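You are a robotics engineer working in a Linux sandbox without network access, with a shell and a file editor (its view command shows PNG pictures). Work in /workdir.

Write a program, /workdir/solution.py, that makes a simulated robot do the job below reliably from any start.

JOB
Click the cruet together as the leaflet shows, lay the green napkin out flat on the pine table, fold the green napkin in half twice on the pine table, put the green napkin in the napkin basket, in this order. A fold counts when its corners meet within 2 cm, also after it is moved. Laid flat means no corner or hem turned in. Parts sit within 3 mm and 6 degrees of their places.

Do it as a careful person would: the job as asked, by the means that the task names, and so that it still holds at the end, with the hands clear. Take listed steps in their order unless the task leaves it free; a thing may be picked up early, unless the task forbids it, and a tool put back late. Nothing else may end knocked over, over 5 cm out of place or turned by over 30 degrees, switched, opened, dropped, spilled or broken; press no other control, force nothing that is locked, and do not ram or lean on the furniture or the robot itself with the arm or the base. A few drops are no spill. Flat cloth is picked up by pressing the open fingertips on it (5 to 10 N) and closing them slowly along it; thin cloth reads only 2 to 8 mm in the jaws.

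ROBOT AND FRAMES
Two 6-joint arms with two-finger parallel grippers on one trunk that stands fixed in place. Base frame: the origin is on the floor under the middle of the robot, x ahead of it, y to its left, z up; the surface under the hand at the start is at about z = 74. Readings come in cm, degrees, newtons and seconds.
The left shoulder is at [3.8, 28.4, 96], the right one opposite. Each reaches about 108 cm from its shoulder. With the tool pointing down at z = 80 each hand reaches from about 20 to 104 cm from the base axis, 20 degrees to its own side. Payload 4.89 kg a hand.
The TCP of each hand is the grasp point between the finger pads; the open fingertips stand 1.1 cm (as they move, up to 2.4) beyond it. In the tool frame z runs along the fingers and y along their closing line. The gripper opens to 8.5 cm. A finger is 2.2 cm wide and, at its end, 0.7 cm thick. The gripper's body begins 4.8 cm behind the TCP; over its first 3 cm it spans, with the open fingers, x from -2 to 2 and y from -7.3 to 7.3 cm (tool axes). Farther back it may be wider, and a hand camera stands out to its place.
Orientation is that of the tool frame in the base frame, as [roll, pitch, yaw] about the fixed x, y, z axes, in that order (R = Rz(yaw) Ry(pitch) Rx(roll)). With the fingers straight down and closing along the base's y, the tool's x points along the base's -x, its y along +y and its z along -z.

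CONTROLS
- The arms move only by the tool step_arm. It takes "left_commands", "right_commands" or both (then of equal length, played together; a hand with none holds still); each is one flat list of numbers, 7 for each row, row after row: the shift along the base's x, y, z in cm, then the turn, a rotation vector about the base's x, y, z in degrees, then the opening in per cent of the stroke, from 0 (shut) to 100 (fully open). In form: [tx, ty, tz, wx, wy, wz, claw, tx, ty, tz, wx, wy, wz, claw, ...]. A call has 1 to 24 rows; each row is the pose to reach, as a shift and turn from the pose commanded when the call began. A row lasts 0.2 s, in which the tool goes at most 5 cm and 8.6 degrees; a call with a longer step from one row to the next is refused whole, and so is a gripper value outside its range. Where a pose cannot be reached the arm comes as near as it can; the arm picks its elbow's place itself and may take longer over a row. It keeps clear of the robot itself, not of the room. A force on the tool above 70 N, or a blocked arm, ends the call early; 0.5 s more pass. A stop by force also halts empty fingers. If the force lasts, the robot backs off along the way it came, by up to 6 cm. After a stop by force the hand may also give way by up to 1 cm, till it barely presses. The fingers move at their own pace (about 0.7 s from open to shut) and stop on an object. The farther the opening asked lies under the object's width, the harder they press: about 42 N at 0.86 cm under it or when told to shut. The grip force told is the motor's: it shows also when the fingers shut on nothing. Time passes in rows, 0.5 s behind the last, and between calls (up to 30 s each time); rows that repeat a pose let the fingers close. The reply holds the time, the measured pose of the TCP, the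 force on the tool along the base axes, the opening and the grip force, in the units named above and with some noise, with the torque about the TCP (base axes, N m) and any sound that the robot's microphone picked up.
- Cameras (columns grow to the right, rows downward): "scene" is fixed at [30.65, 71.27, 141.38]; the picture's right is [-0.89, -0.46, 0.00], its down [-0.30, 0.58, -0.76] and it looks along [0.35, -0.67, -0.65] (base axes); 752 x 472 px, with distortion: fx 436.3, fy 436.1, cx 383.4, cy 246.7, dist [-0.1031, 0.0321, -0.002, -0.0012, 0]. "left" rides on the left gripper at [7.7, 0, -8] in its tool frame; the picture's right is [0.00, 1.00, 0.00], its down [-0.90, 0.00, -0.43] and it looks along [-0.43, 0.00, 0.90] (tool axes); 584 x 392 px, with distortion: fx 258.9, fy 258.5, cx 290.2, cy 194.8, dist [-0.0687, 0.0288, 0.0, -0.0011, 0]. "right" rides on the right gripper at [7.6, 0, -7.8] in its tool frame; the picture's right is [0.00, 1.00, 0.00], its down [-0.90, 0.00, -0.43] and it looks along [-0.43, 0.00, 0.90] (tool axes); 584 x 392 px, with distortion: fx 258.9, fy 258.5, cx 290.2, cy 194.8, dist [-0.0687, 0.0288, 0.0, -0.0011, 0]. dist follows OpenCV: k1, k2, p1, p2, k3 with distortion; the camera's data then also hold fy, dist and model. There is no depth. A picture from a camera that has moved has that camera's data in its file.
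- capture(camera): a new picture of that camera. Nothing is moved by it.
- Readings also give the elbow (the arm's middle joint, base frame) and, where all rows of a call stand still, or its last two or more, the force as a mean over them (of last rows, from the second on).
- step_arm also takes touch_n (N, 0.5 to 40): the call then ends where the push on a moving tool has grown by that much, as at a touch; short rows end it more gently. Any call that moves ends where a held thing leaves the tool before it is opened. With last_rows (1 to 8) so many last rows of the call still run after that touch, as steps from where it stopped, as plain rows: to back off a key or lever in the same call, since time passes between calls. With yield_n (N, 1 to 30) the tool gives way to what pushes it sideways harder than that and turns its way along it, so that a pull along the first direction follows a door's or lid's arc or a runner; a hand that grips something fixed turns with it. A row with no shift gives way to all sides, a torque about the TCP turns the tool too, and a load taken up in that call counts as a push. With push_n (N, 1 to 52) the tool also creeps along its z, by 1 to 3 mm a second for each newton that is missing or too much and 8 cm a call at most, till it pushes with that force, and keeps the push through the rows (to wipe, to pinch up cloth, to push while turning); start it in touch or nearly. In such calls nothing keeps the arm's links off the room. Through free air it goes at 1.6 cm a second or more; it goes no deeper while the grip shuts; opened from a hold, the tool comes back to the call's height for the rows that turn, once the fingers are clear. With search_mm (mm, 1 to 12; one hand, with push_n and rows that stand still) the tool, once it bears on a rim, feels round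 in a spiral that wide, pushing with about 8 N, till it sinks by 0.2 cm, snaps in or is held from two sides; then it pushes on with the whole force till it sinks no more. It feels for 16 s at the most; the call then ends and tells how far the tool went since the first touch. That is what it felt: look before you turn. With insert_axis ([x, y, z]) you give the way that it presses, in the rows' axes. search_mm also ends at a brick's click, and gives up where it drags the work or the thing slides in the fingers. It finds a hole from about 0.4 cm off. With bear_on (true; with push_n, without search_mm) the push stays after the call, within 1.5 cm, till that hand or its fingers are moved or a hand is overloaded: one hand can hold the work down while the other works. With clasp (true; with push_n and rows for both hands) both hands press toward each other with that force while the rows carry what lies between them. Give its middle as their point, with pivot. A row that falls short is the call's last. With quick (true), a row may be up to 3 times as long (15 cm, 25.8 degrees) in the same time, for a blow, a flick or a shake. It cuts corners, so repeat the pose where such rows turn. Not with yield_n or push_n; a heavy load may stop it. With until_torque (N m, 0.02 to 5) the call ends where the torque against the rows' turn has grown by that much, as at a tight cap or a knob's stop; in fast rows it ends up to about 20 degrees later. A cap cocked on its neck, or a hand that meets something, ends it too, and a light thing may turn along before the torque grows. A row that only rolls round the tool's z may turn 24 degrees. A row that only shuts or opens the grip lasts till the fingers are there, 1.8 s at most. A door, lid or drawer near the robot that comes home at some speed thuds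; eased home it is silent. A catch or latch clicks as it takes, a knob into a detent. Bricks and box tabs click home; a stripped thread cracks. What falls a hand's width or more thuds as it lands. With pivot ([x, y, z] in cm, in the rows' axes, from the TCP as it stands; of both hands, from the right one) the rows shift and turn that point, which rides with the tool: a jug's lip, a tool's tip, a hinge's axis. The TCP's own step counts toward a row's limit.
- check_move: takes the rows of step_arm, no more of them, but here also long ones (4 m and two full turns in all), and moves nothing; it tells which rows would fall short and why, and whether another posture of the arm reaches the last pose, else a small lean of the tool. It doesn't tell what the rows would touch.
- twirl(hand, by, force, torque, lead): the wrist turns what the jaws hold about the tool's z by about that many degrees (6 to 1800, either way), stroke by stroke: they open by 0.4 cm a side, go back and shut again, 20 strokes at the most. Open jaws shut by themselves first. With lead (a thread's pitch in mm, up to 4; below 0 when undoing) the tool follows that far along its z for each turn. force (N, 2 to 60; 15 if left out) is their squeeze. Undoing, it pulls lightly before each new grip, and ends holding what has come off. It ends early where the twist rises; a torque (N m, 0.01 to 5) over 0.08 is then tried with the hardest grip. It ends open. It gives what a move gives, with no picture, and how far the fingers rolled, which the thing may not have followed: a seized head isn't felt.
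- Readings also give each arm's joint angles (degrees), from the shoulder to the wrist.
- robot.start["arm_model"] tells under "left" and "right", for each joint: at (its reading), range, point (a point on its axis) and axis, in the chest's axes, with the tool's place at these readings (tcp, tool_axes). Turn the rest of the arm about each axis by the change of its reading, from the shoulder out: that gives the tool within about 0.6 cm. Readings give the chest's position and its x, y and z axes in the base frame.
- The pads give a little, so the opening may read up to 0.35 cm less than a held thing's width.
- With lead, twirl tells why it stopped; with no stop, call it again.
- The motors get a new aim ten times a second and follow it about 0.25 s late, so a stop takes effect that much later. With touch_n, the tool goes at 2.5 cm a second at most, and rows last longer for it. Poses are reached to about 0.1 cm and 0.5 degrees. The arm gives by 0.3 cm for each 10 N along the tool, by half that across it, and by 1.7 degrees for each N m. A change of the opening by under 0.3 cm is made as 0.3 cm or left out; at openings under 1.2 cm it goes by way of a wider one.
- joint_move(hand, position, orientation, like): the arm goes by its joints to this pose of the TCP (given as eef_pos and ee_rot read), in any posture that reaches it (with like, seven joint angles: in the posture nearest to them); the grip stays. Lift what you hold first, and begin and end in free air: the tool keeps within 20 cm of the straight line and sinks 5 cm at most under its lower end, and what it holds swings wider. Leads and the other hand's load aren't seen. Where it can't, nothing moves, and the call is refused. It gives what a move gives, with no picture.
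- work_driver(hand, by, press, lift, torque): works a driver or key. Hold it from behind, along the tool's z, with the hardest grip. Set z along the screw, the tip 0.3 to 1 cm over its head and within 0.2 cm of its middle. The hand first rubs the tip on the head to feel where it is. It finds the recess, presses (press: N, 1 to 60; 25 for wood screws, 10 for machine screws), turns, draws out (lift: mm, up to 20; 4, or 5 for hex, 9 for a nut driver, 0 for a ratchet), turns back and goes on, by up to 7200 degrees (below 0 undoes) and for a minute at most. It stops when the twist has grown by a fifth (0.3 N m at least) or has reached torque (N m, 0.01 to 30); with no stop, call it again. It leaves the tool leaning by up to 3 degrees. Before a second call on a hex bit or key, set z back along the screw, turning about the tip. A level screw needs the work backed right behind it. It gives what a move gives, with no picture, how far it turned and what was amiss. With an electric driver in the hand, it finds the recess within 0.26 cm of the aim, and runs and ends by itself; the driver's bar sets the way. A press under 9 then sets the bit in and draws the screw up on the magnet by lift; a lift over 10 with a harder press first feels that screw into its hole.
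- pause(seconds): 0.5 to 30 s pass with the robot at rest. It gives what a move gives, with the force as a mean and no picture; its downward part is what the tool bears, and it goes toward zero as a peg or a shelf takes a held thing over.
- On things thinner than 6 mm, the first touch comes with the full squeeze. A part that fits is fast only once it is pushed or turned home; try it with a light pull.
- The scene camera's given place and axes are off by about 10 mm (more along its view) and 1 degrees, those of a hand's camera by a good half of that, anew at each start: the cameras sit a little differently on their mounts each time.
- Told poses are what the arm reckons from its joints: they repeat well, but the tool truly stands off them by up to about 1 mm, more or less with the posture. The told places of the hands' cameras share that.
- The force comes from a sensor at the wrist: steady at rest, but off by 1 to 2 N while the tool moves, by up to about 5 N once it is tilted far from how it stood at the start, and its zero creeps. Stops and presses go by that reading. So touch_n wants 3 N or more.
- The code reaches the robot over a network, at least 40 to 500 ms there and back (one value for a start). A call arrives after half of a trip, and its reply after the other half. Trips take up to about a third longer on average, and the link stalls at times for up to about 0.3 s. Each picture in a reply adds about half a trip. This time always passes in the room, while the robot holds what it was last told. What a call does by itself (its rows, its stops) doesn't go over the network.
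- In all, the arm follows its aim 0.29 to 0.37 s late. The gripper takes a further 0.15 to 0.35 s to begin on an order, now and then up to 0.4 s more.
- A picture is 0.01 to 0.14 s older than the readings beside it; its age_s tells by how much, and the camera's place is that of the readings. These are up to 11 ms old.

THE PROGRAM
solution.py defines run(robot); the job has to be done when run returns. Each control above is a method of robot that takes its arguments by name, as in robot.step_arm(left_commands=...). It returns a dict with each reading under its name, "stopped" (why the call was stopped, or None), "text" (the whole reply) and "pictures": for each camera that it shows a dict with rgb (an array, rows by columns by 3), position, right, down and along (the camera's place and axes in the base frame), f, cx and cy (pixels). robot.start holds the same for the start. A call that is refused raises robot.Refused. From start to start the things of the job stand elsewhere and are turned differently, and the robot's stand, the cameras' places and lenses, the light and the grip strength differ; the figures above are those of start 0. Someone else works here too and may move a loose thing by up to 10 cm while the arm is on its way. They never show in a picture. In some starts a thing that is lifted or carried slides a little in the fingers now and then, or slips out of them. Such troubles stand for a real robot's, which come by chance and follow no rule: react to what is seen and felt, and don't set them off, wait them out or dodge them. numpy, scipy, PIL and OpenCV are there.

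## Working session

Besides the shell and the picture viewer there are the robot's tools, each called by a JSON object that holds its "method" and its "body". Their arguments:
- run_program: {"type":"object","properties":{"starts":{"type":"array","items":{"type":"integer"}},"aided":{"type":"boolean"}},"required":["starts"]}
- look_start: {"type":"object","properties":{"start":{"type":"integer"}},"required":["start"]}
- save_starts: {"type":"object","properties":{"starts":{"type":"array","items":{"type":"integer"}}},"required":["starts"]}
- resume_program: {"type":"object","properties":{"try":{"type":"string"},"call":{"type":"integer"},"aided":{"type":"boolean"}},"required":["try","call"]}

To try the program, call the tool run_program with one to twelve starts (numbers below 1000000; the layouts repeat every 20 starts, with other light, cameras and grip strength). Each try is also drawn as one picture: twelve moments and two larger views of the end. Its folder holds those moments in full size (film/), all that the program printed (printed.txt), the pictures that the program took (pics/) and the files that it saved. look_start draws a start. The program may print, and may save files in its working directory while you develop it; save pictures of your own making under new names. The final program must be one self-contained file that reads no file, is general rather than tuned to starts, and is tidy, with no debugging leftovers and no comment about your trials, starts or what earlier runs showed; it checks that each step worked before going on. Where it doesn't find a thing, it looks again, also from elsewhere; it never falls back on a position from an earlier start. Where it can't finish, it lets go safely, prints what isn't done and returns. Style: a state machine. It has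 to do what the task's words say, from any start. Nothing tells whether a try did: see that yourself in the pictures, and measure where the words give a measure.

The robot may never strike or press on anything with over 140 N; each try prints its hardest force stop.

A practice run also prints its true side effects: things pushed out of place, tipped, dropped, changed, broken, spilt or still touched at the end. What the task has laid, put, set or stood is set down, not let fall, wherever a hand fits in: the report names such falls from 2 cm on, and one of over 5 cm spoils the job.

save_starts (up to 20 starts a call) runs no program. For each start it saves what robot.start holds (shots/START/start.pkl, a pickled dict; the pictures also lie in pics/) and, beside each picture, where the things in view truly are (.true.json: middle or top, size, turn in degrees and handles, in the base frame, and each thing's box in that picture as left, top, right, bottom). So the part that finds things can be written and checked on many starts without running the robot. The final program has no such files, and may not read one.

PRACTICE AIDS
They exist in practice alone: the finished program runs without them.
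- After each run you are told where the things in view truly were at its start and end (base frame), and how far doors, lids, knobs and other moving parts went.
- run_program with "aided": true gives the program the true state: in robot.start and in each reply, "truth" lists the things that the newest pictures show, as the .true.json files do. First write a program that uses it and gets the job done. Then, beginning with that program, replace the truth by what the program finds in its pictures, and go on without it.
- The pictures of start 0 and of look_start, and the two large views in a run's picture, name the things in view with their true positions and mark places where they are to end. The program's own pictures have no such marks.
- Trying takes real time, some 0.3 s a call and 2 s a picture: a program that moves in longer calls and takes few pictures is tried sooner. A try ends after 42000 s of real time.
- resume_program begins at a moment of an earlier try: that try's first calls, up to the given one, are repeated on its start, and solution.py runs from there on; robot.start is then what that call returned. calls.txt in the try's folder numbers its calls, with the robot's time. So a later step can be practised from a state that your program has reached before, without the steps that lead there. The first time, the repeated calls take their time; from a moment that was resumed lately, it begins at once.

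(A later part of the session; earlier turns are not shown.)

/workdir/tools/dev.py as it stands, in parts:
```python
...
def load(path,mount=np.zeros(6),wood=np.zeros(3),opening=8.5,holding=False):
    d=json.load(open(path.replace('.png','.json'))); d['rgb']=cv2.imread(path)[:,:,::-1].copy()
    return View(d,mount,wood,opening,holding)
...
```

```bash
cd /workdir && cat src/70_napkin.py
```

```text
# ---------------------------------------------------------------- spreading and folding the napkin

OVERHANG = 1.7
BASKET_FLOOR = TABLE + 0.5
FLAP = 3.2  # how far beyond the fingertips a held hem comes to lie


class Napkin:
    """Works on the napkin in the lane between the basket and the tray."""

    def __init__(self, rig, edge, basket, tray):
        self.rig, self.hands = rig, Hands(rig)
        self.edge, self.basket, self.tray = edge, basket, tray
        self.chance = np.random.default_rng(0)
        self.play, self.slipped, self.shunned, self.unturned = np.zeros(2), False, [], 0
        NAP[:] = [self]  # DEV

    def lane(self, depth):
        """The middle of the lane, so far from the table's edge."""
        left = min(post[0][1] for post in self.basket.posts())
        right = max(post[0][1] for post in self.tray.posts())
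        return np.array([self.edge + depth, max((left + right) / 2, left - 22)])

    def room(self, pose, opening):
        return clearance(pose.pos, yaw_of(pose.rot), opening, self.basket.posts() + self.tray.posts())

    def see(self, target=None, z=TABLE + 0.2, beyond=0.0):
        """Look at the napkin with both hands, from further places where a part of it is hidden."""
        rig, views = self.rig, []
        target = self.lane(23) if target is None else target
        for shift, spread, distance in ((7, 12, 46), (-2, 20, 46), (12, 9, 48)):
            poses = {h: within_reach(h, camera_pose(at(target + [shift, spread * SIDE[h]], TABLE), distance, 0, 3))
                     ._replace(opening=WIDE) for h in HANDS}
            if rig.travel(poses):
                rig.separate()
                rig.travel(poses)
            views += [rig.look(h) for h in HANDS]
            patch = green_patch(views, Sheet(target, 50, 0.4), self.edge)
            if len(patch):
                self.outline = Outline(views, patch.mean(0), self.edge, z, beyond)
                if self.outline.whole:
                    self.basket, self.tray = (find_box(views, box, self.edge, box.centre, 12) or box
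                                              for box in (self.basket, self.tray))
                    report(self)  # DEV
                    return self.outline
        raise Trouble('the napkin is not to be found')

    def see_folded(self):
        return self.see(self.track(15), TABLE + 0.4, 5.0)

    def in_lane(self):
        points = self.outline.points
        return self.basket.gap(points).min() > -0.5 and self.tray.gap(points).min() > -0.5

    # -- laying flat

    def hem_grips(self, flaws):
        """Pinches at both ends of the longest stretch of hem in view, at true corners if there are any and away
        from the flaws, and whether the napkin is to be laid away from the robot (1) or toward it (-1).
        The more often it has been laid without being turned, the more a hem at its side is preferred."""
        outline = self.outline
        count, step = len(outline.points), outline.STEP
        corner = outline.cornerness()
        ends = sorted({*np.flatnonzero(corner), *range(0, count, 6)})
        hem, bends = (np.cumsum(np.tile(values, 2)) for values in (outline.hemlike * step, corner))
        liking = self.chance.uniform(0, 2, count) - 3 * (outline.points[:, 0] < 35)
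        for flaw in flaws:
            liking -= 8 * (np.linalg.norm(outline.points - flaw, axis=1) < 8)
        choices = []
        for i, j in product(ends, ends):
            last = i + (j - i) % count
            chord, arc = norm(outline.points[i] - outline.points[j]), (last - i) * step
            if chord > 17 and arc < 36:
                score = 0.5 * (hem[last] - hem[i]) + 0.5 * chord - 1.5 * max(arc - SIZE, 0) + liking[i] + liking[j]
                score -= max(arc - 24, 0) * (1 - min(corner[i], corner[j]))
                score += 8 * (corner[i] + corner[j]) - 12 * (bends[last - 14] - bends[i + 14])
                score -= 5 * self.unturned * (abs(outline.points[i, 1] - outline.points[j, 1]) > 0.8 * chord)
                choices += [(score + 1.5 * sense, sense, i, j) for sense in (1, -1)]
        for score, sense, i, j in sorted(choices, reverse=True)[:600]:
            # The cloth has to trail on the side of the pinches on which it lies, or its hem doubles back.
            pinches = self.hem_pinches([outline.grip_at(j, -1), outline.grip_at(i, 1)][::sense])
            if pinches and self.worth_trying(pinches):
                log('GRIPS', score, corner[i], corner[j], [(p.point - self.lane(0)).round(1).tolist() + [round(p.yaw)] for p in pinches.values()])  # DEV
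                return pinches, sense
        return None

    def hem_pinches(self, grips):
        """The pinches for the left and right hand's grips (place and way along the hem), or None if they don't fit."""
        line = grips[0][0] - grips[1][0]
        turn = wrap(bearing(line) - 90)
        twists = [wrap(bearing(-SIDE[h] * way) - bearing(line)) for h, (_, way) in zip(HANDS, grips)]
        if abs(turn) > 105 or norm(line) < 13.4 or max(np.abs(twists)) > 70:
            return None
        pinches = {h: Pinch(np.maximum(point, [self.edge + 1.4 + 2 * abs(way[0]), -np.inf]), turn + twist,
                            still=way * np.clip((norm(line) - 14.5) / 4, 0, 1))
                   for h, (point, way), twist in zip(HANDS, grips, twists)}
        poses = pinch_poses(pinches, TABLE).values()
        fits = all(self.room(pose, pose.opening) > 0.3 and -pose.rot[2, 2] > np.cos(np.radians(25)) for pose in poses)
        return pinches if fits and hand_gap(*poses) > 0.3 else None

    def worth_trying(self, pinches):
        """Whether the arms get there, and no such pinches have been tried since the napkin last moved."""
        points = np.array([p.point for p in pinches.values()])
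        if any(np.abs(points - tried).max() < 3 for tried in self.shunned):
            return False
        self.shunned.append(points)
        return not self.rig.arms_clash(approach_poses(pinches), pinch_poses(pinches, TABLE))

    def stations(self, *places):
        """Stations for the held line across the lane, given by their distance from the table's edge and their height."""
        return [(self.lane(depth), height, 90) for depth, height in places]

    def lay_out(self, pinches, sense):
        """Hang the napkin from its hem and draw it over the table's edge or along the table, which smooths it."""
        hands = self.hands
        if not (hands.come_over(pinches) and hands.take(pinches)):
            return
        self.shunned, self.unturned = [], (self.unturned + 1) * (abs(hands.angle - 90) < 37)
        if sense > 0:
            hang, draw = ((-3, 33), (-3, 15)), ((22, 15), (29, 4), (35, 1))
        else:
            hang, draw = ((41, 33), (42, 30)), ((40, 25), (27, 11), (14, 3), (max(3.5, 39 - self.edge), 1))
        between = (hands.centre + self.lane(18)) / 2
        rise = [(hands.centre, 4, hands.angle), (between, 31, hands.angle), (self.lane(18), 33, 90)]
        if (hands.lead(rise, speed=18) and hands.stretch(SIZE - 3)
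                and hands.lead(self.stations(*hang), speed=16, hold=2) and hands.lead(self.stations(*draw), speed=12)):
            report(self, 'held')  # DEV
            hands.unpinch()
        else:
            self.trail()

    def trail(self):
        """Lay down in the lane whatever the hands still hold."""
        rig, hands = self.rig, self.hands
        held, self.slipped, self.shunned = hands.holding(), True, []
        log('TRAIL', held)  # DEV
        free = [h for h in hands.hands if h not in held]
        if free:
            rig.move({h: [Pose(rig.pos(h) + [0, 5 * SIDE[h], 5], None, 3.0)] for h in free})
            rig.park(*free)
        if held:
            hands.find_line()
            angle = 90 if hands.half else hands.angle
            hands.lead([(hands.centre, max(hands.height, 30), hands.angle), (self.lane(11), 32, angle)], speed=18)
            if hands.holding():
                hands.lead([(self.lane(12), 24, angle), (self.lane(30), 3, angle), (self.lane(35), 1, angle)], speed=14)
            hands.let_go(held, 3.0)

    def shake_out(self, corner):
        """Lift the napkin by its top layer near a corner so that its folds fall open, and lay it in the lane."""
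        outline = self.outline
        places = outline.sheet.xy[::6, ::6][outline.depth[::6, ::6] > min(3, 0.7 * outline.depth.max())]
        places = places[(np.abs(self.basket.gap(places)) > 5) & (np.abs(self.tray.gap(places)) > 3.5)
                        & (places[:, 0] > self.edge + 2)]
        if not len(places):
            raise Trouble('the napkin lies where no hand can pinch it')
        point = places[cKDTree(places).query(outline.corners()[corner])[1]]
        floor = TABLE + 0.5 * (self.basket.gap(point) < 0 or self.tray.gap(point) < 0)
        pinches = {'left' if point[1] > 0 else 'right': Pinch(point, 0.0)}
        if self.hands.come_over(pinches, floor + 5) and self.hands.take(pinches, 6, floor):
            self.trail()

    # -- folding

    def centred(self, pinches, line, slack):
        """The pinches, each set on the napkin's middle line by its own hand's camera; None if that is over slack away."""
        way, along, better = across(line), np.arange(-20, 20, 0.05), {}
        for h, p in pinches.items():
            outline = Outline([self.rig.look(h)], p.point, self.edge)
            starts = p.point - SIDE[h] * np.arange(0.5, 3.6, 0.25)[:, None] * line
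            covered = outline.sheet.read(outline.mask, starts[:, None] + along[:, None] * way) > 0.5
            near, far = np.median(along[covered.argmax(1)]), np.median(along[::-1][covered[:, ::-1].argmax(1)])
            log('SIGHT', h, near, far, far - near, (near + far) / 2, p.point + (near + far) / 2 * way - self.lane(0))  # DEV
            if not FLAT - 2.5 < far - near < FLAT + 0.9 or abs(near + far) / 2 > slack:
                return None
            better[h] = p._replace(point=p.point + (near + far) / 2 * way)
        return better

    def track(self, depth):
        """Where in the lane both hands can work at the table's edge: as nearly straight ahead as the basket allows."""
        return np.array([self.edge + depth, min(self.lane(0)[1] + 11.5, -1.0)])

    def fold_once(self):
        """Lift the napkin by its middle line and lay the hanging halves down together, the crease to the left."""
        hands, corners = self.hands, self.outline.fit()
        middles = sorted((self.outline.nearest((corners[k] + corners[k - 1]) / 2) for k in range(4)), key=lambda p: -p[1])
        ends = middles[0], middles[-1]
        line = unit(ends[0] - ends[1])
        pinches = {h: Pinch(end - 1.5 * SIDE[h] * line, bearing(line) - 180, 5.2) for h, end in zip(HANDS, ends)}
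        pinches = hands.come_over(pinches, TABLE + 9) and self.centred(pinches, line, 1.5)
        if not (pinches and hands.take(pinches, 8.5, aim_anew=lambda missed: self.centred(missed, line, 0.7))):
            return
        report(self, 'gathered')  # DEV

        # Drawing the crease low over the table evens out the two layers; then one end goes out over the edge.
        stations = [(self.track(FLAT / 2 + inside) + aside * LEFT, height, 180) for inside, aside, height in
                    ((1, -18, 17), (1, -18, 14), (1, -4, 1.8), (1, -1, 0.5), (1, 1.5, 0.5), (-OVERHANG, 5, 0.6))]
        if not (hands.lead([(hands.centre, 17, hands.angle), stations[0]], speed=12, hold=2)
                and hands.lead(stations[1:3], -15 * LEFT, speed=10) and hands.lead(stations[3:], -15 * LEFT, speed=5)):
            return self.trail()
        self.slipped = False
        report(self, 'laid')  # DEV
        hands.let_go(HANDS, onward=1.5 * LEFT)
        report(self, 'released')  # DEV

    def end_pinches(self, right, left, shift=0.0):
        """Pinches that close along the lane, just inside the corners of one end of the folded napkin."""
        return {h: Pinch(corner + 1.4 * unit(other - corner) + shift * AHEAD, -90.0 * SIDE[h], 0.0)
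                for h, corner, other in zip(HANDS, (left, right), (right, left))}

    def overhang(self):
        """How far the folded napkin stands out over the table's edge where the left and the right hand take it."""
        right, _, _, left = self.outline.fit()
        x, y = self.outline.points.T
        near = x < min(right[0], left[0]) + 6
        return self.edge - np.array([np.median(x[near][np.argsort(np.abs(y[near] - place))[:9]])
                                     for place in (left[1] - 2.2, right[1] + 2.2)])

    def press_crease(self, far, floor):
        """Pressing the second crease flat evens out the two halves. It lies at the napkin's far or near side."""
        corners = self.outline.fit()
        right, left = corners[[1, 2] if far else [0, 3]]
        self.hands.press(self.end_pinches(right, left, -0.8 if far else 0.8), floor)

    def push_to_edge(self):
        """Push the twice folded napkin out over the table's edge; what a push falls short is added to the next."""
        _, right, left, _ = self.outline.fit()
        steps = OVERHANG + 0.3 - self.overhang() + self.play
        self.hands.push(self.end_pinches(right, left, 2.2), {h: -step * AHEAD for h, step in zip(HANDS, steps)})
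        self.see_folded()
        self.play += np.clip(OVERHANG + 0.3 - self.overhang(), -0.6, 0.6)

    def take_end(self, thickness):
        right, _, _, left = self.outline.fit()
        pinches = self.end_pinches(np.array([self.edge, right[1]]), np.array([self.edge, left[1]]))
        return self.hands.take_overhang(pinches, self.overhang().max(), thickness)

    def on_track(self, *places):
        return [(self.track(depth), height, 90) for depth, height in places]

    def lying_end(self):
        """The middle of the strip's end that lies on the table while the other one is held up."""
        points = Outline([self.rig.look(h) for h in HANDS], self.track(8), self.edge, TABLE + 0.3, 3.0).points
        end = points[points[:, 0] < points[:, 0].min() + 5]
        middle = (end[:, 1].min() + end[:, 1].max()) / 2
        return np.array([np.median(end[np.abs(end[:, 1] - middle) < 5, 0]), middle - 0.3])

    def fold_again(self):
        if self.take_end(0.4):
            report(self, 'gathered')  # DEV
            self.hands.lead(self.on_track((3, 8)), speed=18)
            self.double_over()

    def double_over(self):
        """Hang the strip from its held end, draw it back on to the table and swing that end over on to the other one."""
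        hands, drawn, radius = self.hands, FLAT - 3.8, FLAT / 2 - 2.9
        rise = [(drawn + 0.5 - radius, 0.8) + radius * heading(angle) for angle in (30, 60, 90)]
        if not (hands.lead(self.on_track((8, 24), (3, 31), (-3, 31), (-3, 16)), speed=18, hold=1)
                and hands.lead(self.on_track((15, 14), (drawn - 4, 5), (drawn, 3), *rise), speed=12, hold=1)):
            return self.trail()
        report(self, 'top')  # DEV

        # Where the strip lies askew, it is held askew: the hands have to turn twice as far.
        end = self.lying_end()
        way = unit(self.track(drawn) - end)
        log('END', end - self.lane(0), bearing(way))  # DEV
        fall = [(end + (FLAT / 2 - (FLAT / 2 - FLAP) * np.sin(np.radians(angle))) * way,
                 max(0.8 + radius * np.cos(np.radians(angle)), 1.6), 90 + bearing(way) * (1 + angle / 90))
                for angle in (15, 40, 65, 90)]
        if not hands.lead(fall, -TILT * across(heading(fall[-1][2])), speed=8):
            return self.trail()
        report(self, 'laid')  # DEV
        hands.set_hem_down(-way, 1.4, TABLE)
        self.play = np.array([2.0, 1.8])

    def lies_at_edge(self):
        """Whether a part of the napkin has stayed on the table below the raised hands."""
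        sheet = Sheet(self.track(4), 3.0, 0.2)
        tone = mean_tone([self.rig.look(h) for h in HANDS], sheet.points(TABLE + 0.3))
        log('LEFT BEHIND', is_green(tone).mean())  # DEV
        return is_green(tone).mean() > 0.15

    def stow(self):
        """Take the folded napkin by its hems and draw it over the rim into the basket. Returns whether it was laid there."""
        hands = self.hands
        if not self.take_end(0.8):
            return False
        report(self, 'gathered')  # DEV
        if not hands.lead(self.on_track((2, 6), (7, 11), (12.5, 13)), speed=12, hold=1):
            return self.trail()
        report(self, 'top')  # DEV
        if self.lies_at_edge():
            return self.double_over()
        if not hands.lead(self.on_track((12, 20)) + self.basket_stations((-7, 22)), speed=14, hold=1):
            return self.trail()
        report(self, 'over')  # DEV
        views = [self.rig.look(h) for h in HANDS]
        self.basket = find_box(views, self.basket, self.edge, self.basket.centre, 12) or self.basket
        onward = heading(wrap(self.basket.yaw, 90))
        if not (hands.lead(self.basket_stations((-13, 20), (-13, 14.5)), speed=14, hold=1)
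                and hands.lead(self.basket_stations((-9, 10), (-4, 6.5), (1, 4.5), (4, 2.1)), -15 * onward, speed=8)):
            return self.trail()
        report(self, 'laid')  # DEV
        hands.set_hem_down(onward, 2.0, BASKET_FLOOR)
        return True

    def lies_in_basket(self):
        outline = self.see(self.basket.centre + [4, -4], BASKET_FLOOR + 0.5)
        return self.basket.gap(outline.points).max() < 0

    def basket_stations(self, *places):
        """Stations for the held line across the basket, given by their distance beyond its middle and their height."""
        yaw = wrap(self.basket.yaw, 90)
        return [(self.basket.centre + depth * heading(yaw), height, yaw + 90) for depth, height in places]


def report(n, tag=None):  # DEV
    if tag and TRUTH: n.rig.note(n.rig.robot.capture(camera='scene')); log('   pic', n.rig.robot._n, 'scene')  # DEV
    if tag in VAR.get('shots', ()): [n.rig.look(h) for h in HANDS]  # DEV
    t = TRUTH.get('green napkin')  # DEV
    if t:  # DEV
        c = np.array(t['own_corners']); d = sorted(round(norm(p - q), 1) for p, q in combinations(c, 2))  # DEV
        log('NAP', tag or 'seen', (c - at(NAP[0].lane(0), TABLE)).round(1), 'top', round(t.get('top_z', 0) - 74, 1), 'open', t.get('lies_open'), 'd', d, 'lane', NAP[0].lane(0))  # DEV
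    return True  # DEV
NAP = []  # DEV
VAR = dict(shots=())  # DEV
```

```bash
cd /workdir && cat src/90_main.py src/10_rig.py
```

```text
# ---------------------------------------------------------------- the job

class Job:
    """The state machine: each state does one step, checks it and returns the next state."""

    def __init__(self, robot):
        self.rig = Rig(robot)
        self.done, self.handlings, self.snapped = 0, 0, False
        self.areas, self.flaws = [], None
        self.tries = Counter()

    def attempt(self, what, limit):
        self.tries[what] += 1
        if self.tries[what] > limit:
            raise Trouble(f'{what} failed {limit} times')

    def survey(self):
        self.attempt('finding the things', 4)
        rig, turn = self.rig, self.tries['finding the things'] - 1
        ahead, spread = ((60, 26), (54, 20), (66, 32), (50, 34))[turn]
        rig.travel({h: within_reach(h, camera_pose([ahead, spread * SIDE[h] - 12, TABLE], 46, 0, 25.5 - 5 * turn))
                    ._replace(opening=WIDE) for h in HANDS})
        self.views = {}
        for hand in HANDS:
            rig.wood[hand] = np.zeros(3)
            view = rig.look(hand)
            rig.wood[hand] = wood_tone(view)
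            view.tone -= np.float32(rig.wood[hand])
            self.views[hand] = [view]
        views, sheet = [views[0] for views in self.views.values()], Sheet((65, -10), 60, 0.4)
        edge = find_table_edge(views)
        self.patch = [] if edge is None else green_patch(views, sheet, edge + 1)
        return self.calibrate if len(self.patch) * sheet.step ** 2 > 40 else self.survey

    def calibrate(self):
        rig, target = self.rig, at(self.patch.mean(0), TABLE + 1)
        for hand, other in (HANDS, HANDS[::-1]):
            if rig.mount[hand].any():
                self.views[hand][0].remount(rig.mount[hand])
                continue
            rig.park(other)
            for yaw, pitch, distance, aside in ((0, 25, 30, 16), (60, 25, 28, -10), (60, -5, 28, 0),
                                                (0, 25, 28, -16), (-60, 25, 28, 10), (-60, -5, 28, 0)):
                self.views[hand].append(rig.view(hand, target + aside * down(yaw)[:, 1], distance, yaw, pitch))
            mount = find_mount(self.views[hand])
            if mount is None:
                return self.survey
            rig.mount[hand] = mount
        __import__('pickle').dump((rig.mount, rig.wood), open('cal.pkl', 'wb'))  # DEV
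        return self.find_things

    def find_things(self):
        views = [views[0] for views in self.views.values()]
        self.edge = find_table_edge(views)
        if self.edge is None:
            return self.survey
        middle = (self.edge + 25, -10)
        self.basket, tray = (find_box(views, box, self.edge, middle, 55) for box in (BASKET, TRAY))
        stand = find_disc(views, self.edge, middle, 55)
        if self.basket is None or tray is None or stand is None:
            return self.survey
        self.rig.park('left')
        self.cruet = Cruet(self.rig, self.edge, tray, stand)
        self.cruet.see_parts()
        return self.make_room

    def make_room(self):
        """The stand is set up beside the tray, so that the napkin can be spread without touching it."""
        if self.cruet.stand_is_aside():
            if SKIP: return self.begin_napkin  # DEV
            return self.fetch_part
        self.attempt('moving the stand', 6)
        self.cruet.carry_stand(self.patch)
        return self.make_room

    def fetch_part(self):
        cruet = self.cruet
        self.part = part = PARTS[len(cruet.seated)]
        self.attempt(f'seating the {part.name}', 6)
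        if part not in cruet.places:
            cruet.see_parts(wide=self.tries[f'seating the {part.name}'] > 2)
        if part not in cruet.places:
            return self.check_part
        if cruet.pick(part):
            self.handlings = 0
            return self.seat_part
        del cruet.places[part]
        return self.fetch_part

    def seat_part(self):
        cruet, part = self.cruet, self.part
        if not cruet.bring(part):
            cruet.let_go(part)
            return self.fetch_part
        self.handlings += 1
        deep, self.snapped = cruet.seat(part)
        if not (deep or self.snapped) and cruet.holds() and self.handlings < 2:
            cruet.draw_back(part)
            return self.seat_part
        place = self.rig.pos(cruet.HAND)[:2]
        cruet.let_go(part)
        if part.snaps and not self.snapped:
            self.snapped = cruet.press(part, place)
        return self.check_part

    def check_part(self):
        cruet, part = self.cruet, self.part
        if not cruet.sits(part):
            return self.fetch_part
        if part.snaps and not self.snapped:
            self.attempt(f'pressing the {part.name} home', 2)
            self.snapped = cruet.press(part, cruet.sockets[part.socket])
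            return self.check_part
        cruet.seated.append(part)
        self.snapped = False
        if len(cruet.seated) < len(PARTS):
            return self.fetch_part
        return self.begin_napkin

    def begin_napkin(self):
        self.done = 1
        self.napkin = Napkin(self.rig, self.edge, self.basket, self.cruet.tray)
        self.napkin.see()
        return self.check_flat

    def check_flat(self):
        napkin = self.napkin
        self.flaws = napkin.outline.flaws() if napkin.in_lane() else None
        flat = self.flaws is not None and not self.flaws
        self.done = 2 if flat else 1
        return self.fold_once if flat else self.lay_out

    def lay_out(self):
        self.attempt('laying the napkin flat', 36)
        napkin = self.napkin
        self.areas.append(napkin.outline.area / SIZE ** 2)
        stuck = len(self.areas) > 3 and max(self.areas[-3:]) < min(0.65, max(self.areas[:-3]) + 0.03)
        grips = napkin.hem_grips(self.flaws or ()) if napkin.in_lane() and not stuck else None
        if grips is None:
            return self.shake_out
        napkin.lay_out(*grips)
        napkin.see()
        return self.check_flat

    def shake_out(self):
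        self.attempt('shaking the napkin out', 12)
        self.napkin.shake_out(0 if self.done > 2 else self.tries['shaking the napkin out'] % 4)
        self.done, self.areas = 1, []
        self.napkin.see()
        return self.check_flat

    def fold_once(self):
        self.attempt('folding the napkin', 8)
        self.napkin.fold_once()
        outline = self.napkin.see_folded()
        if outline.area > 0.6 * SIZE ** 2:
            self.napkin.see()
            return self.check_flat
        self.done, self.handlings = 3, 0
        return self.check_overhang

    def check_overhang(self):
        """All layers of the folded napkin can be taken only where they stand out over the table's edge."""
        napkin = self.napkin
        overhang = napkin.overhang()
        log('OVERHANG', overhang)  # DEV
        self.handlings += 1
        folded = napkin.outline.is_folded(FLAT if self.done == 3 else FLAT / 2)
        if napkin.slipped or not folded or overhang.max() > 3.5 or self.handlings > 8:
            return self.shake_out
        if self.done == 3:
            return self.fold_again if overhang.min() > 1.0 else self.shake_out
        return self.stow if overhang.min() > 1.6 else self.push_to_edge

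    def push_to_edge(self):
        self.attempt('pushing the napkin to the edge', 16)
        self.napkin.push_to_edge()
        return self.check_overhang

    def fold_again(self):
        self.attempt('folding the napkin again', 8)
        self.napkin.fold_again()
        if self.napkin.see_folded().area > 0.33 * SIZE ** 2:
            return self.check_overhang
        self.done = 4
        return self.press_crease

    def press_crease(self):
        self.napkin.press_crease(True, TABLE)
        self.napkin.see_folded()
        return self.check_overhang

    def stow(self):
        self.attempt('putting the napkin in the basket', 6)
        napkin = self.napkin
        if not napkin.stow():
            napkin.see_folded()
            return self.check_overhang
        if napkin.lies_in_basket():
            napkin.press_crease(False, BASKET_FLOOR)
        return self.check_basket

    def check_basket(self):
        if not (self.napkin.lies_in_basket() and self.napkin.outline.is_folded(FLAT / 2, BASKET_FLOOR)):
            return self.shake_out
        self.done = 5
        return None


STEPS = ('click the cruet together', 'lay the napkin flat', 'fold it once', 'fold it again', 'put it in the basket')


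SKIP, CAP = 0, 1500  # DEV
def run(robot):
    job = Job(robot)
    state = job.survey
    try:
        while state:
            log('STATE', state.__name__, job.rig.reply['time'], robot._n)  # DEV
            if job.rig.reply['time'] > CAP and job.done < 2: break  # DEV
            state = state()
    except Exception as trouble:
        log(__import__('traceback').format_exc())  # DEV
        print('Stopped:', trouble)
        job.rig.set_down()
    job.rig.park(*HANDS)
    left = STEPS[job.done:]
    print('Not done: ' + '; '.join(left) if left else 'All done.')
# ---------------------------------------------------------------- arms

Pose = namedtuple('Pose', 'pos rot opening', defaults=(None, None, None))


def down(yaw=0.0, pitch=0.0, lean=(0.0, 0.0)):
    """Fingers down. At yaw 0 they close along y with the camera toward the robot. A positive
    pitch swings them toward the camera's side; lean swings them toward the base's x and y."""
    turn = Rotation.from_rotvec([lean[1], -lean[0], 0], degrees=True)
    return (turn * Rotation.from_euler('yz', [pitch, yaw], degrees=True)).as_matrix() @ np.diag([-1.0, 1, -1])


def yaw_of(rot):
    return wrap(bearing(rot[:2, 1]) - 90)


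def yaw_closing(direction, near=0.0):
    """The yaw nearest to `near` at which the fingers close along the direction."""
    return near + wrap(bearing(direction) - 90 - near, 180)


def tip(opening):
    """How far the fingertips stand beyond the TCP; they swing on an arc as they close."""
    return float(np.sqrt(5.715 ** 2 - (opening / 2 - 0.6) ** 2) - 3.3)


def reach_margin(hand, pos, rot):
    """How much the arm has to spare before it is stretched out."""
    wrist = pos - 24.2 * rot[:, 2] - [6.0, 42.0 * SIDE[hand], 96.0]
    radial = np.sqrt(max(wrist[0] ** 2 + wrist[1] ** 2 - 12.7 ** 2, 1.0))
    outward = heading(bearing(wrist) + SIDE[hand] * np.degrees(np.arctan2(12.7, radial)))
    link = unit([-rot[2, 2], rot[:2, 2] @ outward])
    return 81.6 - norm(np.array([radial, wrist[2]]) - 10.0 * link)


def within_reach(hand, pose):
    """The pose, drawn toward the shoulder as far as the arm needs."""
    pos = np.array(pose.pos, float)
    while reach_margin(hand, pos, pose.rot) < 1.5:
        pos += unit([6.0, 42.0 * SIDE[hand], 96.0] - pos) * [1, 1, 0]
    return pose._replace(pos=pos)


def clearance(pos, yaw, opening, posts):
    """The least gap between a hand that points down and upright posts, given as (place, radius, top)."""
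    half = opening / 2
    blocks = ((-1.1, 1.1, half + 0.8, -tip(opening)), (-1.4, 1.4, half + 2.2, 0.3),
              (-2.0, 2.0, max(half + 3.2, 6.3), 3.8), (-4.5, 4.5, 4.5, 6.5), (2.0, 10.5, 3.5, 5.0))
    if not posts:
        return np.inf
    places, radius, top = (np.array(column, float) for column in zip(*posts))
    x, y = ((places - pos[:2]) @ down(yaw)[:2, :2]).T
    return min(np.maximum(np.hypot(np.clip(x, back, front) - x, np.maximum(np.abs(y) - side, 0)) - radius,
                          pos[2] + low - top).min() for back, front, side, low in blocks)


def hand_gap(left, right):
    """The least gap between the two hands at these poses; each hand is taken as a cluster of balls."""
    clusters = []
    for pos, rot, opening in (left, right):
        half = opening / 2
        jaw = np.array([(0, half + 0.4, 1.0, 1.2), (0, half + 1.2, -1.5, 1.5),
                        (0, max(4.4, half + 1.2), -4.5, 2.0), (0, max(4.4, half + 1.2), -7.5, 2.0)])
        body = [(0, 0, -9, 4.2), (0, 0, -14, 4.4), (0, 0, -19, 4.5), (0, 0, -24, 5.5), (8.3, 0, -9.3, 2.8), (5, 0, -11, 2)]
        balls = np.vstack([jaw, jaw * [1, -1, 1, 1], body])
        clusters.append((pos + balls[:, :3] @ rot.T, balls[:, 3]))
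    (a, radii_a), (b, radii_b) = clusters
    return float((np.linalg.norm(a[:, None] - b, axis=-1) - radii_a[:, None] - radii_b).min())


class Rig:
    """Both arms, moved along absolute poses."""

    ROW = 0.2
    TRAVEL = TABLE + 18
    GIVE = 0.02

    def __init__(self, robot):
        self.robot = robot
        self.reply = robot.start
        if 'left_eef_pos' not in self.reply: self.reply = robot.pause(seconds=0.5)  # DEV
        self.aim = {h: Pose(*self.measured(h), 0.0 if self.grip(h) > 5 else self.width(h)) for h in HANDS}
        self.unsure = set()
        self.heard = ''
        self.mount = {h: np.zeros(6) for h in HANDS}
        self.wood = {h: np.zeros(3) for h in HANDS}
        self.note(robot.start)  # DEV

    def note(self, o):  # DEV
        t = o.get('truth') or []  # DEV
        TRUTH.update({x['name']: x for x in (t['things'] if isinstance(t, dict) else t)})  # DEV

    def measured(self, hand):
        rot = Rotation.from_euler('xyz', self.reply[hand + '_ee_rot'], degrees=True).as_matrix()
        return np.array(self.reply[hand + '_eef_pos']), rot

    def pos(self, hand):
        return self.measured(hand)[0]

    def force(self, hand):
        return np.array(self.reply[hand + '_ft_force'])

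    def width(self, hand):
        return self.reply[hand + '_gripper_width']

    def grip(self, hand):
        return self.reply[hand + '_grasp_force']

    def move(self, paths, speed=20.0, hold=0, jaw_speed=None, **options):
        """Lead the hands together through their lists of poses; a field left out stays as it is.
        Returns None, or why the move ended early."""
        rows = self._rows(paths, speed, jaw_speed)
        rows = rows or [{h: self.aim[h] for h in paths}]
        rows += [rows[-1]] * hold
        self.heard = ''
        gaps = [hand_gap(*(row.get(h, self.aim[h]) for h in HANDS)) for row in [self.aim] + rows]
        if min(gaps) < min(0, gaps[0] - 0.1):
            log('TOO CLOSE', min(gaps), [p.pos for p in rows[-1].values()])  # DEV
            return 'the hands would meet'
        for first in range(0, len(rows), 24):
            reason = self._play(rows[first:first + 24], options)
            if reason:
                return reason
        return None

    def go(self, hand, pos=None, rot=None, opening=None, **options):
        return self.move({hand: [Pose(pos, rot, opening)]}, **options)

    def shift(self, hands, step, opening=None, **options):
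        hands = [hands] if isinstance(hands, str) else hands
        return self.move({h: [Pose(self.aim[h].pos + step, None, opening)] for h in hands}, **options)

    def go_exactly(self, hand, pos, rot=None, opening=None, speed=15.0):
        """Move through free air and take out what error is left."""
        reason = self.go(hand, pos, rot, opening, speed=speed, hold=2)
        if not reason and norm(self.pos(hand) - pos) > 0.025:
            self.aim[hand] = self.aim[hand]._replace(pos=self.pos(hand))
            reason = self.go(hand, pos, hold=1)
        return reason

    def travel(self, goals, above=TRAVEL, **options):
        """Bring hands to their poses by way of a safe height, turning the wrist through its middle."""
        paths = {}
        for hand, goal in goals.items():
            now = self.aim[hand]
            rot = now.rot if goal.rot is None else goal.rot
            far = norm((goal.pos - now.pos)[:2]) > 2 or Rotation.from_matrix(rot @ now.rot.T).magnitude() > 0.1
            first, last = (at(pos, max(pos[2], above * far)) for pos in (now.pos, goal.pos))
            half = Rotation.from_matrix([now.rot, rot]).mean().as_matrix()
            if abs(yaw_of(rot) - yaw_of(now.rot)) > 150:
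                half = down((yaw_of(rot) + yaw_of(now.rot)) / 2)
            way = Pose(first, now.rot), Pose((first + last) / 2, half, goal.opening), Pose(last, rot)
            paths[hand] = [within_reach(hand, pose) if far else pose for pose in way] + [Pose(goal.pos)]
        return self.move(paths, speed=24.0, **{'hold': 1, **options})

    def park(self, *hands):
        goals = {h: Pose(np.array([48.0, 52.0 * SIDE[h], 106.0]), down(), WIDE) for h in hands}
        goals = {h: goal for h, goal in goals.items() if norm(goal.pos - self.aim[h].pos) > 1}
        if goals:
            self.travel(goals, hold=0)

    def arms_clash(self, *stages):
        """Whether an arm would meet the other one or the trunk on its way through these poses."""
        text = self.robot.check_move(**self._commands(stages))['text']
        log('CHECK', text[:200])  # DEV
        return 'would meet' in text

    def separate(self):
        for hand in HANDS:
            self.shift(hand, np.array([0.0, 10 * SIDE[hand], 3]))

    def set_down(self):
        """Lower whatever a hand still holds until it rests on something, and let go of it."""
        for hand in HANDS:
            if self.grip(hand) > 3.5 and self.width(hand) > 0.05:
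                self.go(hand, at(self.aim[hand].pos, TABLE + 3), touch_n=5)
                self.go(hand, opening=min(self.width(hand) + 1.5, WIDE), hold=2)
                self.shift(hand, 12 * UP, speed=10)

    def view(self, hand, target, distance, yaw=0.0, pitch=25.5):
        """A picture of the target with the hand open and empty."""
        pose = within_reach(hand, camera_pose(target, distance, yaw, pitch))
        self.travel({hand: pose._replace(opening=WIDE)})
        return self.look(hand)

    def look(self, camera):
        reply = self.robot.capture(camera=camera)
        self.note(reply)  # DEV
        log('   pic', self.robot._n, camera)  # DEV
        return View(reply['pictures'][camera], self.mount[camera], self.wood[camera], self.width(camera),
                    holding=self.grip(camera) > 3)

    def _rows(self, paths, speed, jaw_speed):
        rows, last = [], {h: self.aim[h] for h in paths}
        for poses in zip(*paths.values()):
            goal = {h: Pose(*(old if new is None else new for old, new in zip(last[h], pose)))
                    for h, pose in zip(paths, poses)}
            step = {h: np.asarray(goal[h].pos, float) - last[h].pos for h in paths}
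            turn = {h: Rotation.from_matrix(goal[h].rot @ last[h].rot.T).as_rotvec(degrees=True) for h in paths}
            jaws = {h: goal[h].opening - last[h].opening for h in paths}
            count = max(max(norm(step[h]) / (speed * self.ROW), norm(turn[h]) / 8.0,
                            abs(jaws[h]) / (jaw_speed * self.ROW) if jaw_speed else 0.0) for h in paths)
            count = int(np.ceil(max(count, max(abs(change) for change in jaws.values()) > 0) - 1e-6))
            for share in np.arange(1, count + 1) / count:
                rows.append({h: Pose(last[h].pos + share * step[h],
                                     Rotation.from_rotvec(share * turn[h], degrees=True).as_matrix() @ last[h].rot,
                                     last[h].opening + jaws[h] * (share if jaw_speed else 1.0)) for h in paths})
            last = goal
        return rows

    def _commands(self, rows):
        commands = {}
        for hand in rows[0]:
            flat, base = [], self.aim[hand]
            for pos, rot, opening in (row[hand] for row in rows):
                turn = Rotation.from_matrix(rot @ base.rot.T).as_rotvec(degrees=True)
                flat += [*(pos - base.pos), *turn, np.clip(100 * opening / WIDE, 0, 100)]
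            commands[hand + '_commands'] = [float(x) for x in flat]
        return commands

    def _play(self, rows, options):
        self.reply = self.robot.step_arm(**self._commands(rows), **options)
        reason = self.reply['stopped']
        self.heard += ' '.join(line for line in self.reply['text'].split('\n') if line.startswith('heard'))
        for hand, goal in rows[-1].items():
            pos, rot = self.measured(hand)
            force = self.force(hand)
            loaded = norm(force) > 3
            yielded = pos - self.GIVE * force * loaded
            turned = np.degrees(Rotation.from_matrix(rot @ goal.rot.T).magnitude()) > 3
            short = norm(yielded - goal.pos) > 1.2 or turned
            if self.reply['stopped'] or short or 'push_n' in options:
                goal = Pose(yielded, rot if turned else goal.rot, goal.opening)
                self.unsure.add(hand)
                if short and not reason and 'push_n' not in options:
                    reason = 'fell short'
            elif hand in self.unsure and not loaded:
                goal = goal._replace(pos=pos)
                self.unsure.discard(hand)
            self.aim[hand] = goal
        o = self.reply; extra = [l[:160] for l in o['text'].split('\n') if not l.startswith(('left', 'right', 'chest', 'time', 'stopped', 'stops so'))]  # DEV
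        log(f"#{self.robot._n} t={o['time']}", *[f"{h[0]} {o[h+'_eef_pos']} F{o[h+'_ft_force']} w{o[h+'_gripper_width']} g{o[h+'_grasp_force']}" for h in rows[0]], ' '.join(options), (reason or '')[:75], extra or '')  # DEV
        return reason
```

```bash
cd /workdir && cat tools/ed.py tools/build.py && ls shots | head -30 && python3 -c "
import pickle,json
s=pickle.load(open('shots/0/start.pkl','rb'))
import pprint; pprint.pprint(s['arm_model'])
print([k for k in s])
"; grep -n "fell short\|falls short" runs/045_start110/log.txt | head -20
```

```text
def edit(p,*pairs):
    p='/workdir/src/'+p; s=open(p).read()
    for a,b in pairs:
        if isinstance(a,tuple):
            i=s.index(a[0]); j=s.index(a[1],i) if a[1] else len(s); s=s[:i]+b+s[j:]
        else:
            assert s.count(a)==1,(p,a,s.count(a)); s=s.replace(a,b)
    open(p,'w').write(s)
import sys,glob,re
# build.py [final | experiment files...]
mods=sorted(glob.glob('/workdir/src/[0-9][0-9]_*.py'))
s=''.join(open(m).read() for m in mods)
if sys.argv[1:]==['final']:
    s=''.join(l for l in s.splitlines(True) if not l.rstrip().endswith('# DEV'))
    s=re.sub(r'\n{4,}','\n\n\n',s); s=re.sub(r'\n\n\n(    def |TABLE)',r'\n\n\1',s).rstrip()+'\n'
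else:
    for x in sys.argv[1:]: s+='\n'+open('/workdir/src/'+x+'.py').read()
open('/workdir/solution.py','w').write(s)
compile(s,'solution.py','exec'); print(len(s.splitlines()),'lines')
0
1
10
11
12
13
14
15
16
17
18
19
2
3
4
5
6
7
8
9
{'left': {'at': [9.21, 11.19, 0.0, 84.05, 95.23, 89.99, 9.21],
          'axis': [[0.0, 0.0, -1.0],
                   [0.16, 0.9871, 0.0],
                   [0.0, 0.0, 0.0],
                   [0.16, 0.9871, 0.0],
                   [-0.16, -0.9871, 0.0],
                   [0.9871, -0.16, -0.0002],
                   [0.0003, 0.0002, 1.0]],
          'point': [[6.0, 42.0, 0.0],
                    [3.79, 28.38, 0.0],
                    [3.79, 28.38, 0.0],
                    [14.03, 39.99, 41.69],
                    [52.56, 33.74, 38.11],
                    [50.53, 21.21, 38.11],
                    [60.4, 19.61, 28.11]],
          'range': [[-170.0, 170.0],
                    [-95.0, 112.0],
                    [0.0, 0.0],
                    [2.0, 164.0],
                    [-66.0, 273.0],
                    [-170.0, 170.0],
                    [-175.0, 175.0]],
          'slides': [False, False, False, False, False, False, False],
          'tcp': [60.4, 19.6, 13.9],
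          'tool_axes': [[-1.0, -0.0001, 0.0003],
                        [-0.0001, 1.0, -0.0002],
                        [-0.0003, -0.0002, -1.0]]},
 'right': {'at': [0.33, 13.39, 0.0, 85.17, 98.57, 89.99, 0.32],
           'axis': [[0.0, 0.0, 1.0],
                    [-0.0057, 1.0, 0.0],
                    [0.0, 0.0, 0.0],
                    [-0.0057, 1.0, 0.0],
                    [0.0057, -1.0, 0.0],
                    [-1.0, -0.0057, -0.0002],
                    [0.0002, 0.0002, -1.0]],
           'point': [[6.0, -42.0, 0.0],
                     [5.92, -28.2, 0.0],
                     [5.92, -28.2, 0.0],
                     [15.84, -41.24, 41.34],
                     [54.6, -41.02, 35.51],
                     [54.53, -28.32, 35.51],
                     [64.53, -28.27, 25.51]],
           'range': [[-170.0, 170.0],
                     [-95.0, 112.0],
                     [0.0, 0.0],
                     [2.0, 164.0],
                     [-66.0, 273.0],
                     [-170.0, 170.0],
                     [-175.0, 175.0]],
           'slides': [False, False, False, False, False, False, False],
           'tcp': [64.53, -28.26, 11.31],
           'tool_axes': [[-1.0, -0.0001, -0.0002],
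                         [-0.0001, 1.0, 0.0002],
                         [0.0002, 0.0002, -1.0]]}}
['stopped', 'text', 'time', 'left_eef_pos', 'left_ee_rot', 'left_ft_force', 'left_torque', 'left_gripper_width', 'left_grasp_force', 'left_joint angles', 'left_elbow', 'right_eef_pos', 'right_ee_rot', 'right_ft_force', 'right_torque', 'right_gripper_width', 'right_grasp_force', 'right_joint angles', 'right_elbow', 'chest position', 'chest axes', 'pictures', 'arm_model']
371:#264 t=537.3 l [29.59, -2.91, 82.43] F[0.7, 0.5, -1.1] w8.5 g0.2 r [29.64, -14.9, 83.7] F[-0.5, 1.8, -2.8] w8.5 g0.0  fell short 
372:#265 t=538.5 l [29.58, -2.94, 82.43] F[0.5, 0.4, -1.0] w8.5 g0.0 r [29.6, -14.93, 83.7] F[-0.3, 1.4, -2.7] w8.5 g0.0  fell short 
382:#269 t=549.2 l [29.62, -2.95, 82.34] F[0.6, 0.2, -1.5] w8.5 g0.2 r [29.52, -14.91, 84.05] F[0.1, 1.9, -2.5] w8.5 g0.0  fell short 
383:#270 t=550.5 l [29.61, -2.96, 82.37] F[0.6, 0.6, -1.5] w8.5 g0.1 r [29.52, -14.89, 83.98] F[-0.2, 1.5, -2.7] w8.5 g0.0  fell short 
393:#274 t=561.3 l [29.55, -2.88, 82.4] F[0.5, 0.4, -1.1] w8.5 g0.0 r [29.5, -14.87, 83.86] F[0.1, 0.9, -2.8] w8.5 g0.2  fell short 
394:#275 t=562.5 l [29.54, -2.92, 82.43] F[0.3, 0.8, -0.9] w8.5 g0.1 r [29.5, -14.89, 83.75] F[0.1, 1.3, -2.9] w8.5 g0.0  fell short 
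404:#279 t=573.4 l [29.64, -2.96, 82.36] F[0.5, 0.6, -1.1] w8.5 g0.1 r [29.54, -14.82, 83.77] F[0.1, 1.4, -2.2] w8.5 g0.0  fell short 
405:#280 t=574.7 l [29.61, -2.97, 82.44] F[0.4, 0.5, -1.3] w8.5 g0.1 r [29.51, -14.85, 83.77] F[0.2, 1.1, -2.1] w8.5 g0.2  fell short 
415:#284 t=585.6 l [29.6, -2.95, 82.36] F[0.6, 0.5, -1.0] w8.5 g0.0 r [29.53, -14.96, 84.42] F[-0.2, 2.3, -2.9] w8.5 g0.0  fell short 
416:#285 t=586.8 l [29.58, -2.98, 82.4] F[0.5, 0.5, -1.1] w8.5 g0.1 r [29.51, -14.97, 84.42] F[0.4, 1.9, -3.0] w8.5 g0.1  fell short 
426:#289 t=597.6 l [29.59, -2.92, 82.36] F[0.5, 0.5, -1.0] w8.5 g0.0 r [29.58, -14.92, 83.93] F[0.1, 1.7, -2.7] w8.5 g0.0  fell short 
427:#290 t=598.8 l [29.6, -2.94, 82.4] F[0.6, 0.3, -1.1] w8.5 g0.1 r [29.58, -14.93, 83.93] F[0.1, 1.8, -2.6] w8.5 g0.1  fell short 
437:#294 t=609.7 l [29.58, -2.98, 82.41] F[0.9, 0.3, -1.1] w8.5 g0.0 r [29.53, -14.85, 83.94] F[0.6, 1.7, -3.0] w8.5 g0.1  fell short 
438:#295 t=610.8 l [29.63, -2.92, 82.44] F[0.7, 0.5, -1.5] w8.5 g0.1 r [29.52, -14.88, 83.95] F[0.2, 1.3, -3.0] w8.5 g0.0  fell short 
448:#299 t=621.5 l [29.58, -2.97, 82.42] F[0.2, 0.3, -1.4] w8.5 g0.0 r [29.56, -14.94, 84.35] F[0.0, 1.5, -2.9] w8.5 g0.0  fell short 
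449:#300 t=622.8 l [29.58, -2.97, 82.41] F[0.4, 0.2, -1.6] w8.5 g0.0 r [29.58, -14.98, 84.23] F[-0.2, 1.1, -2.7] w8.5 g0.0  fell short 
```

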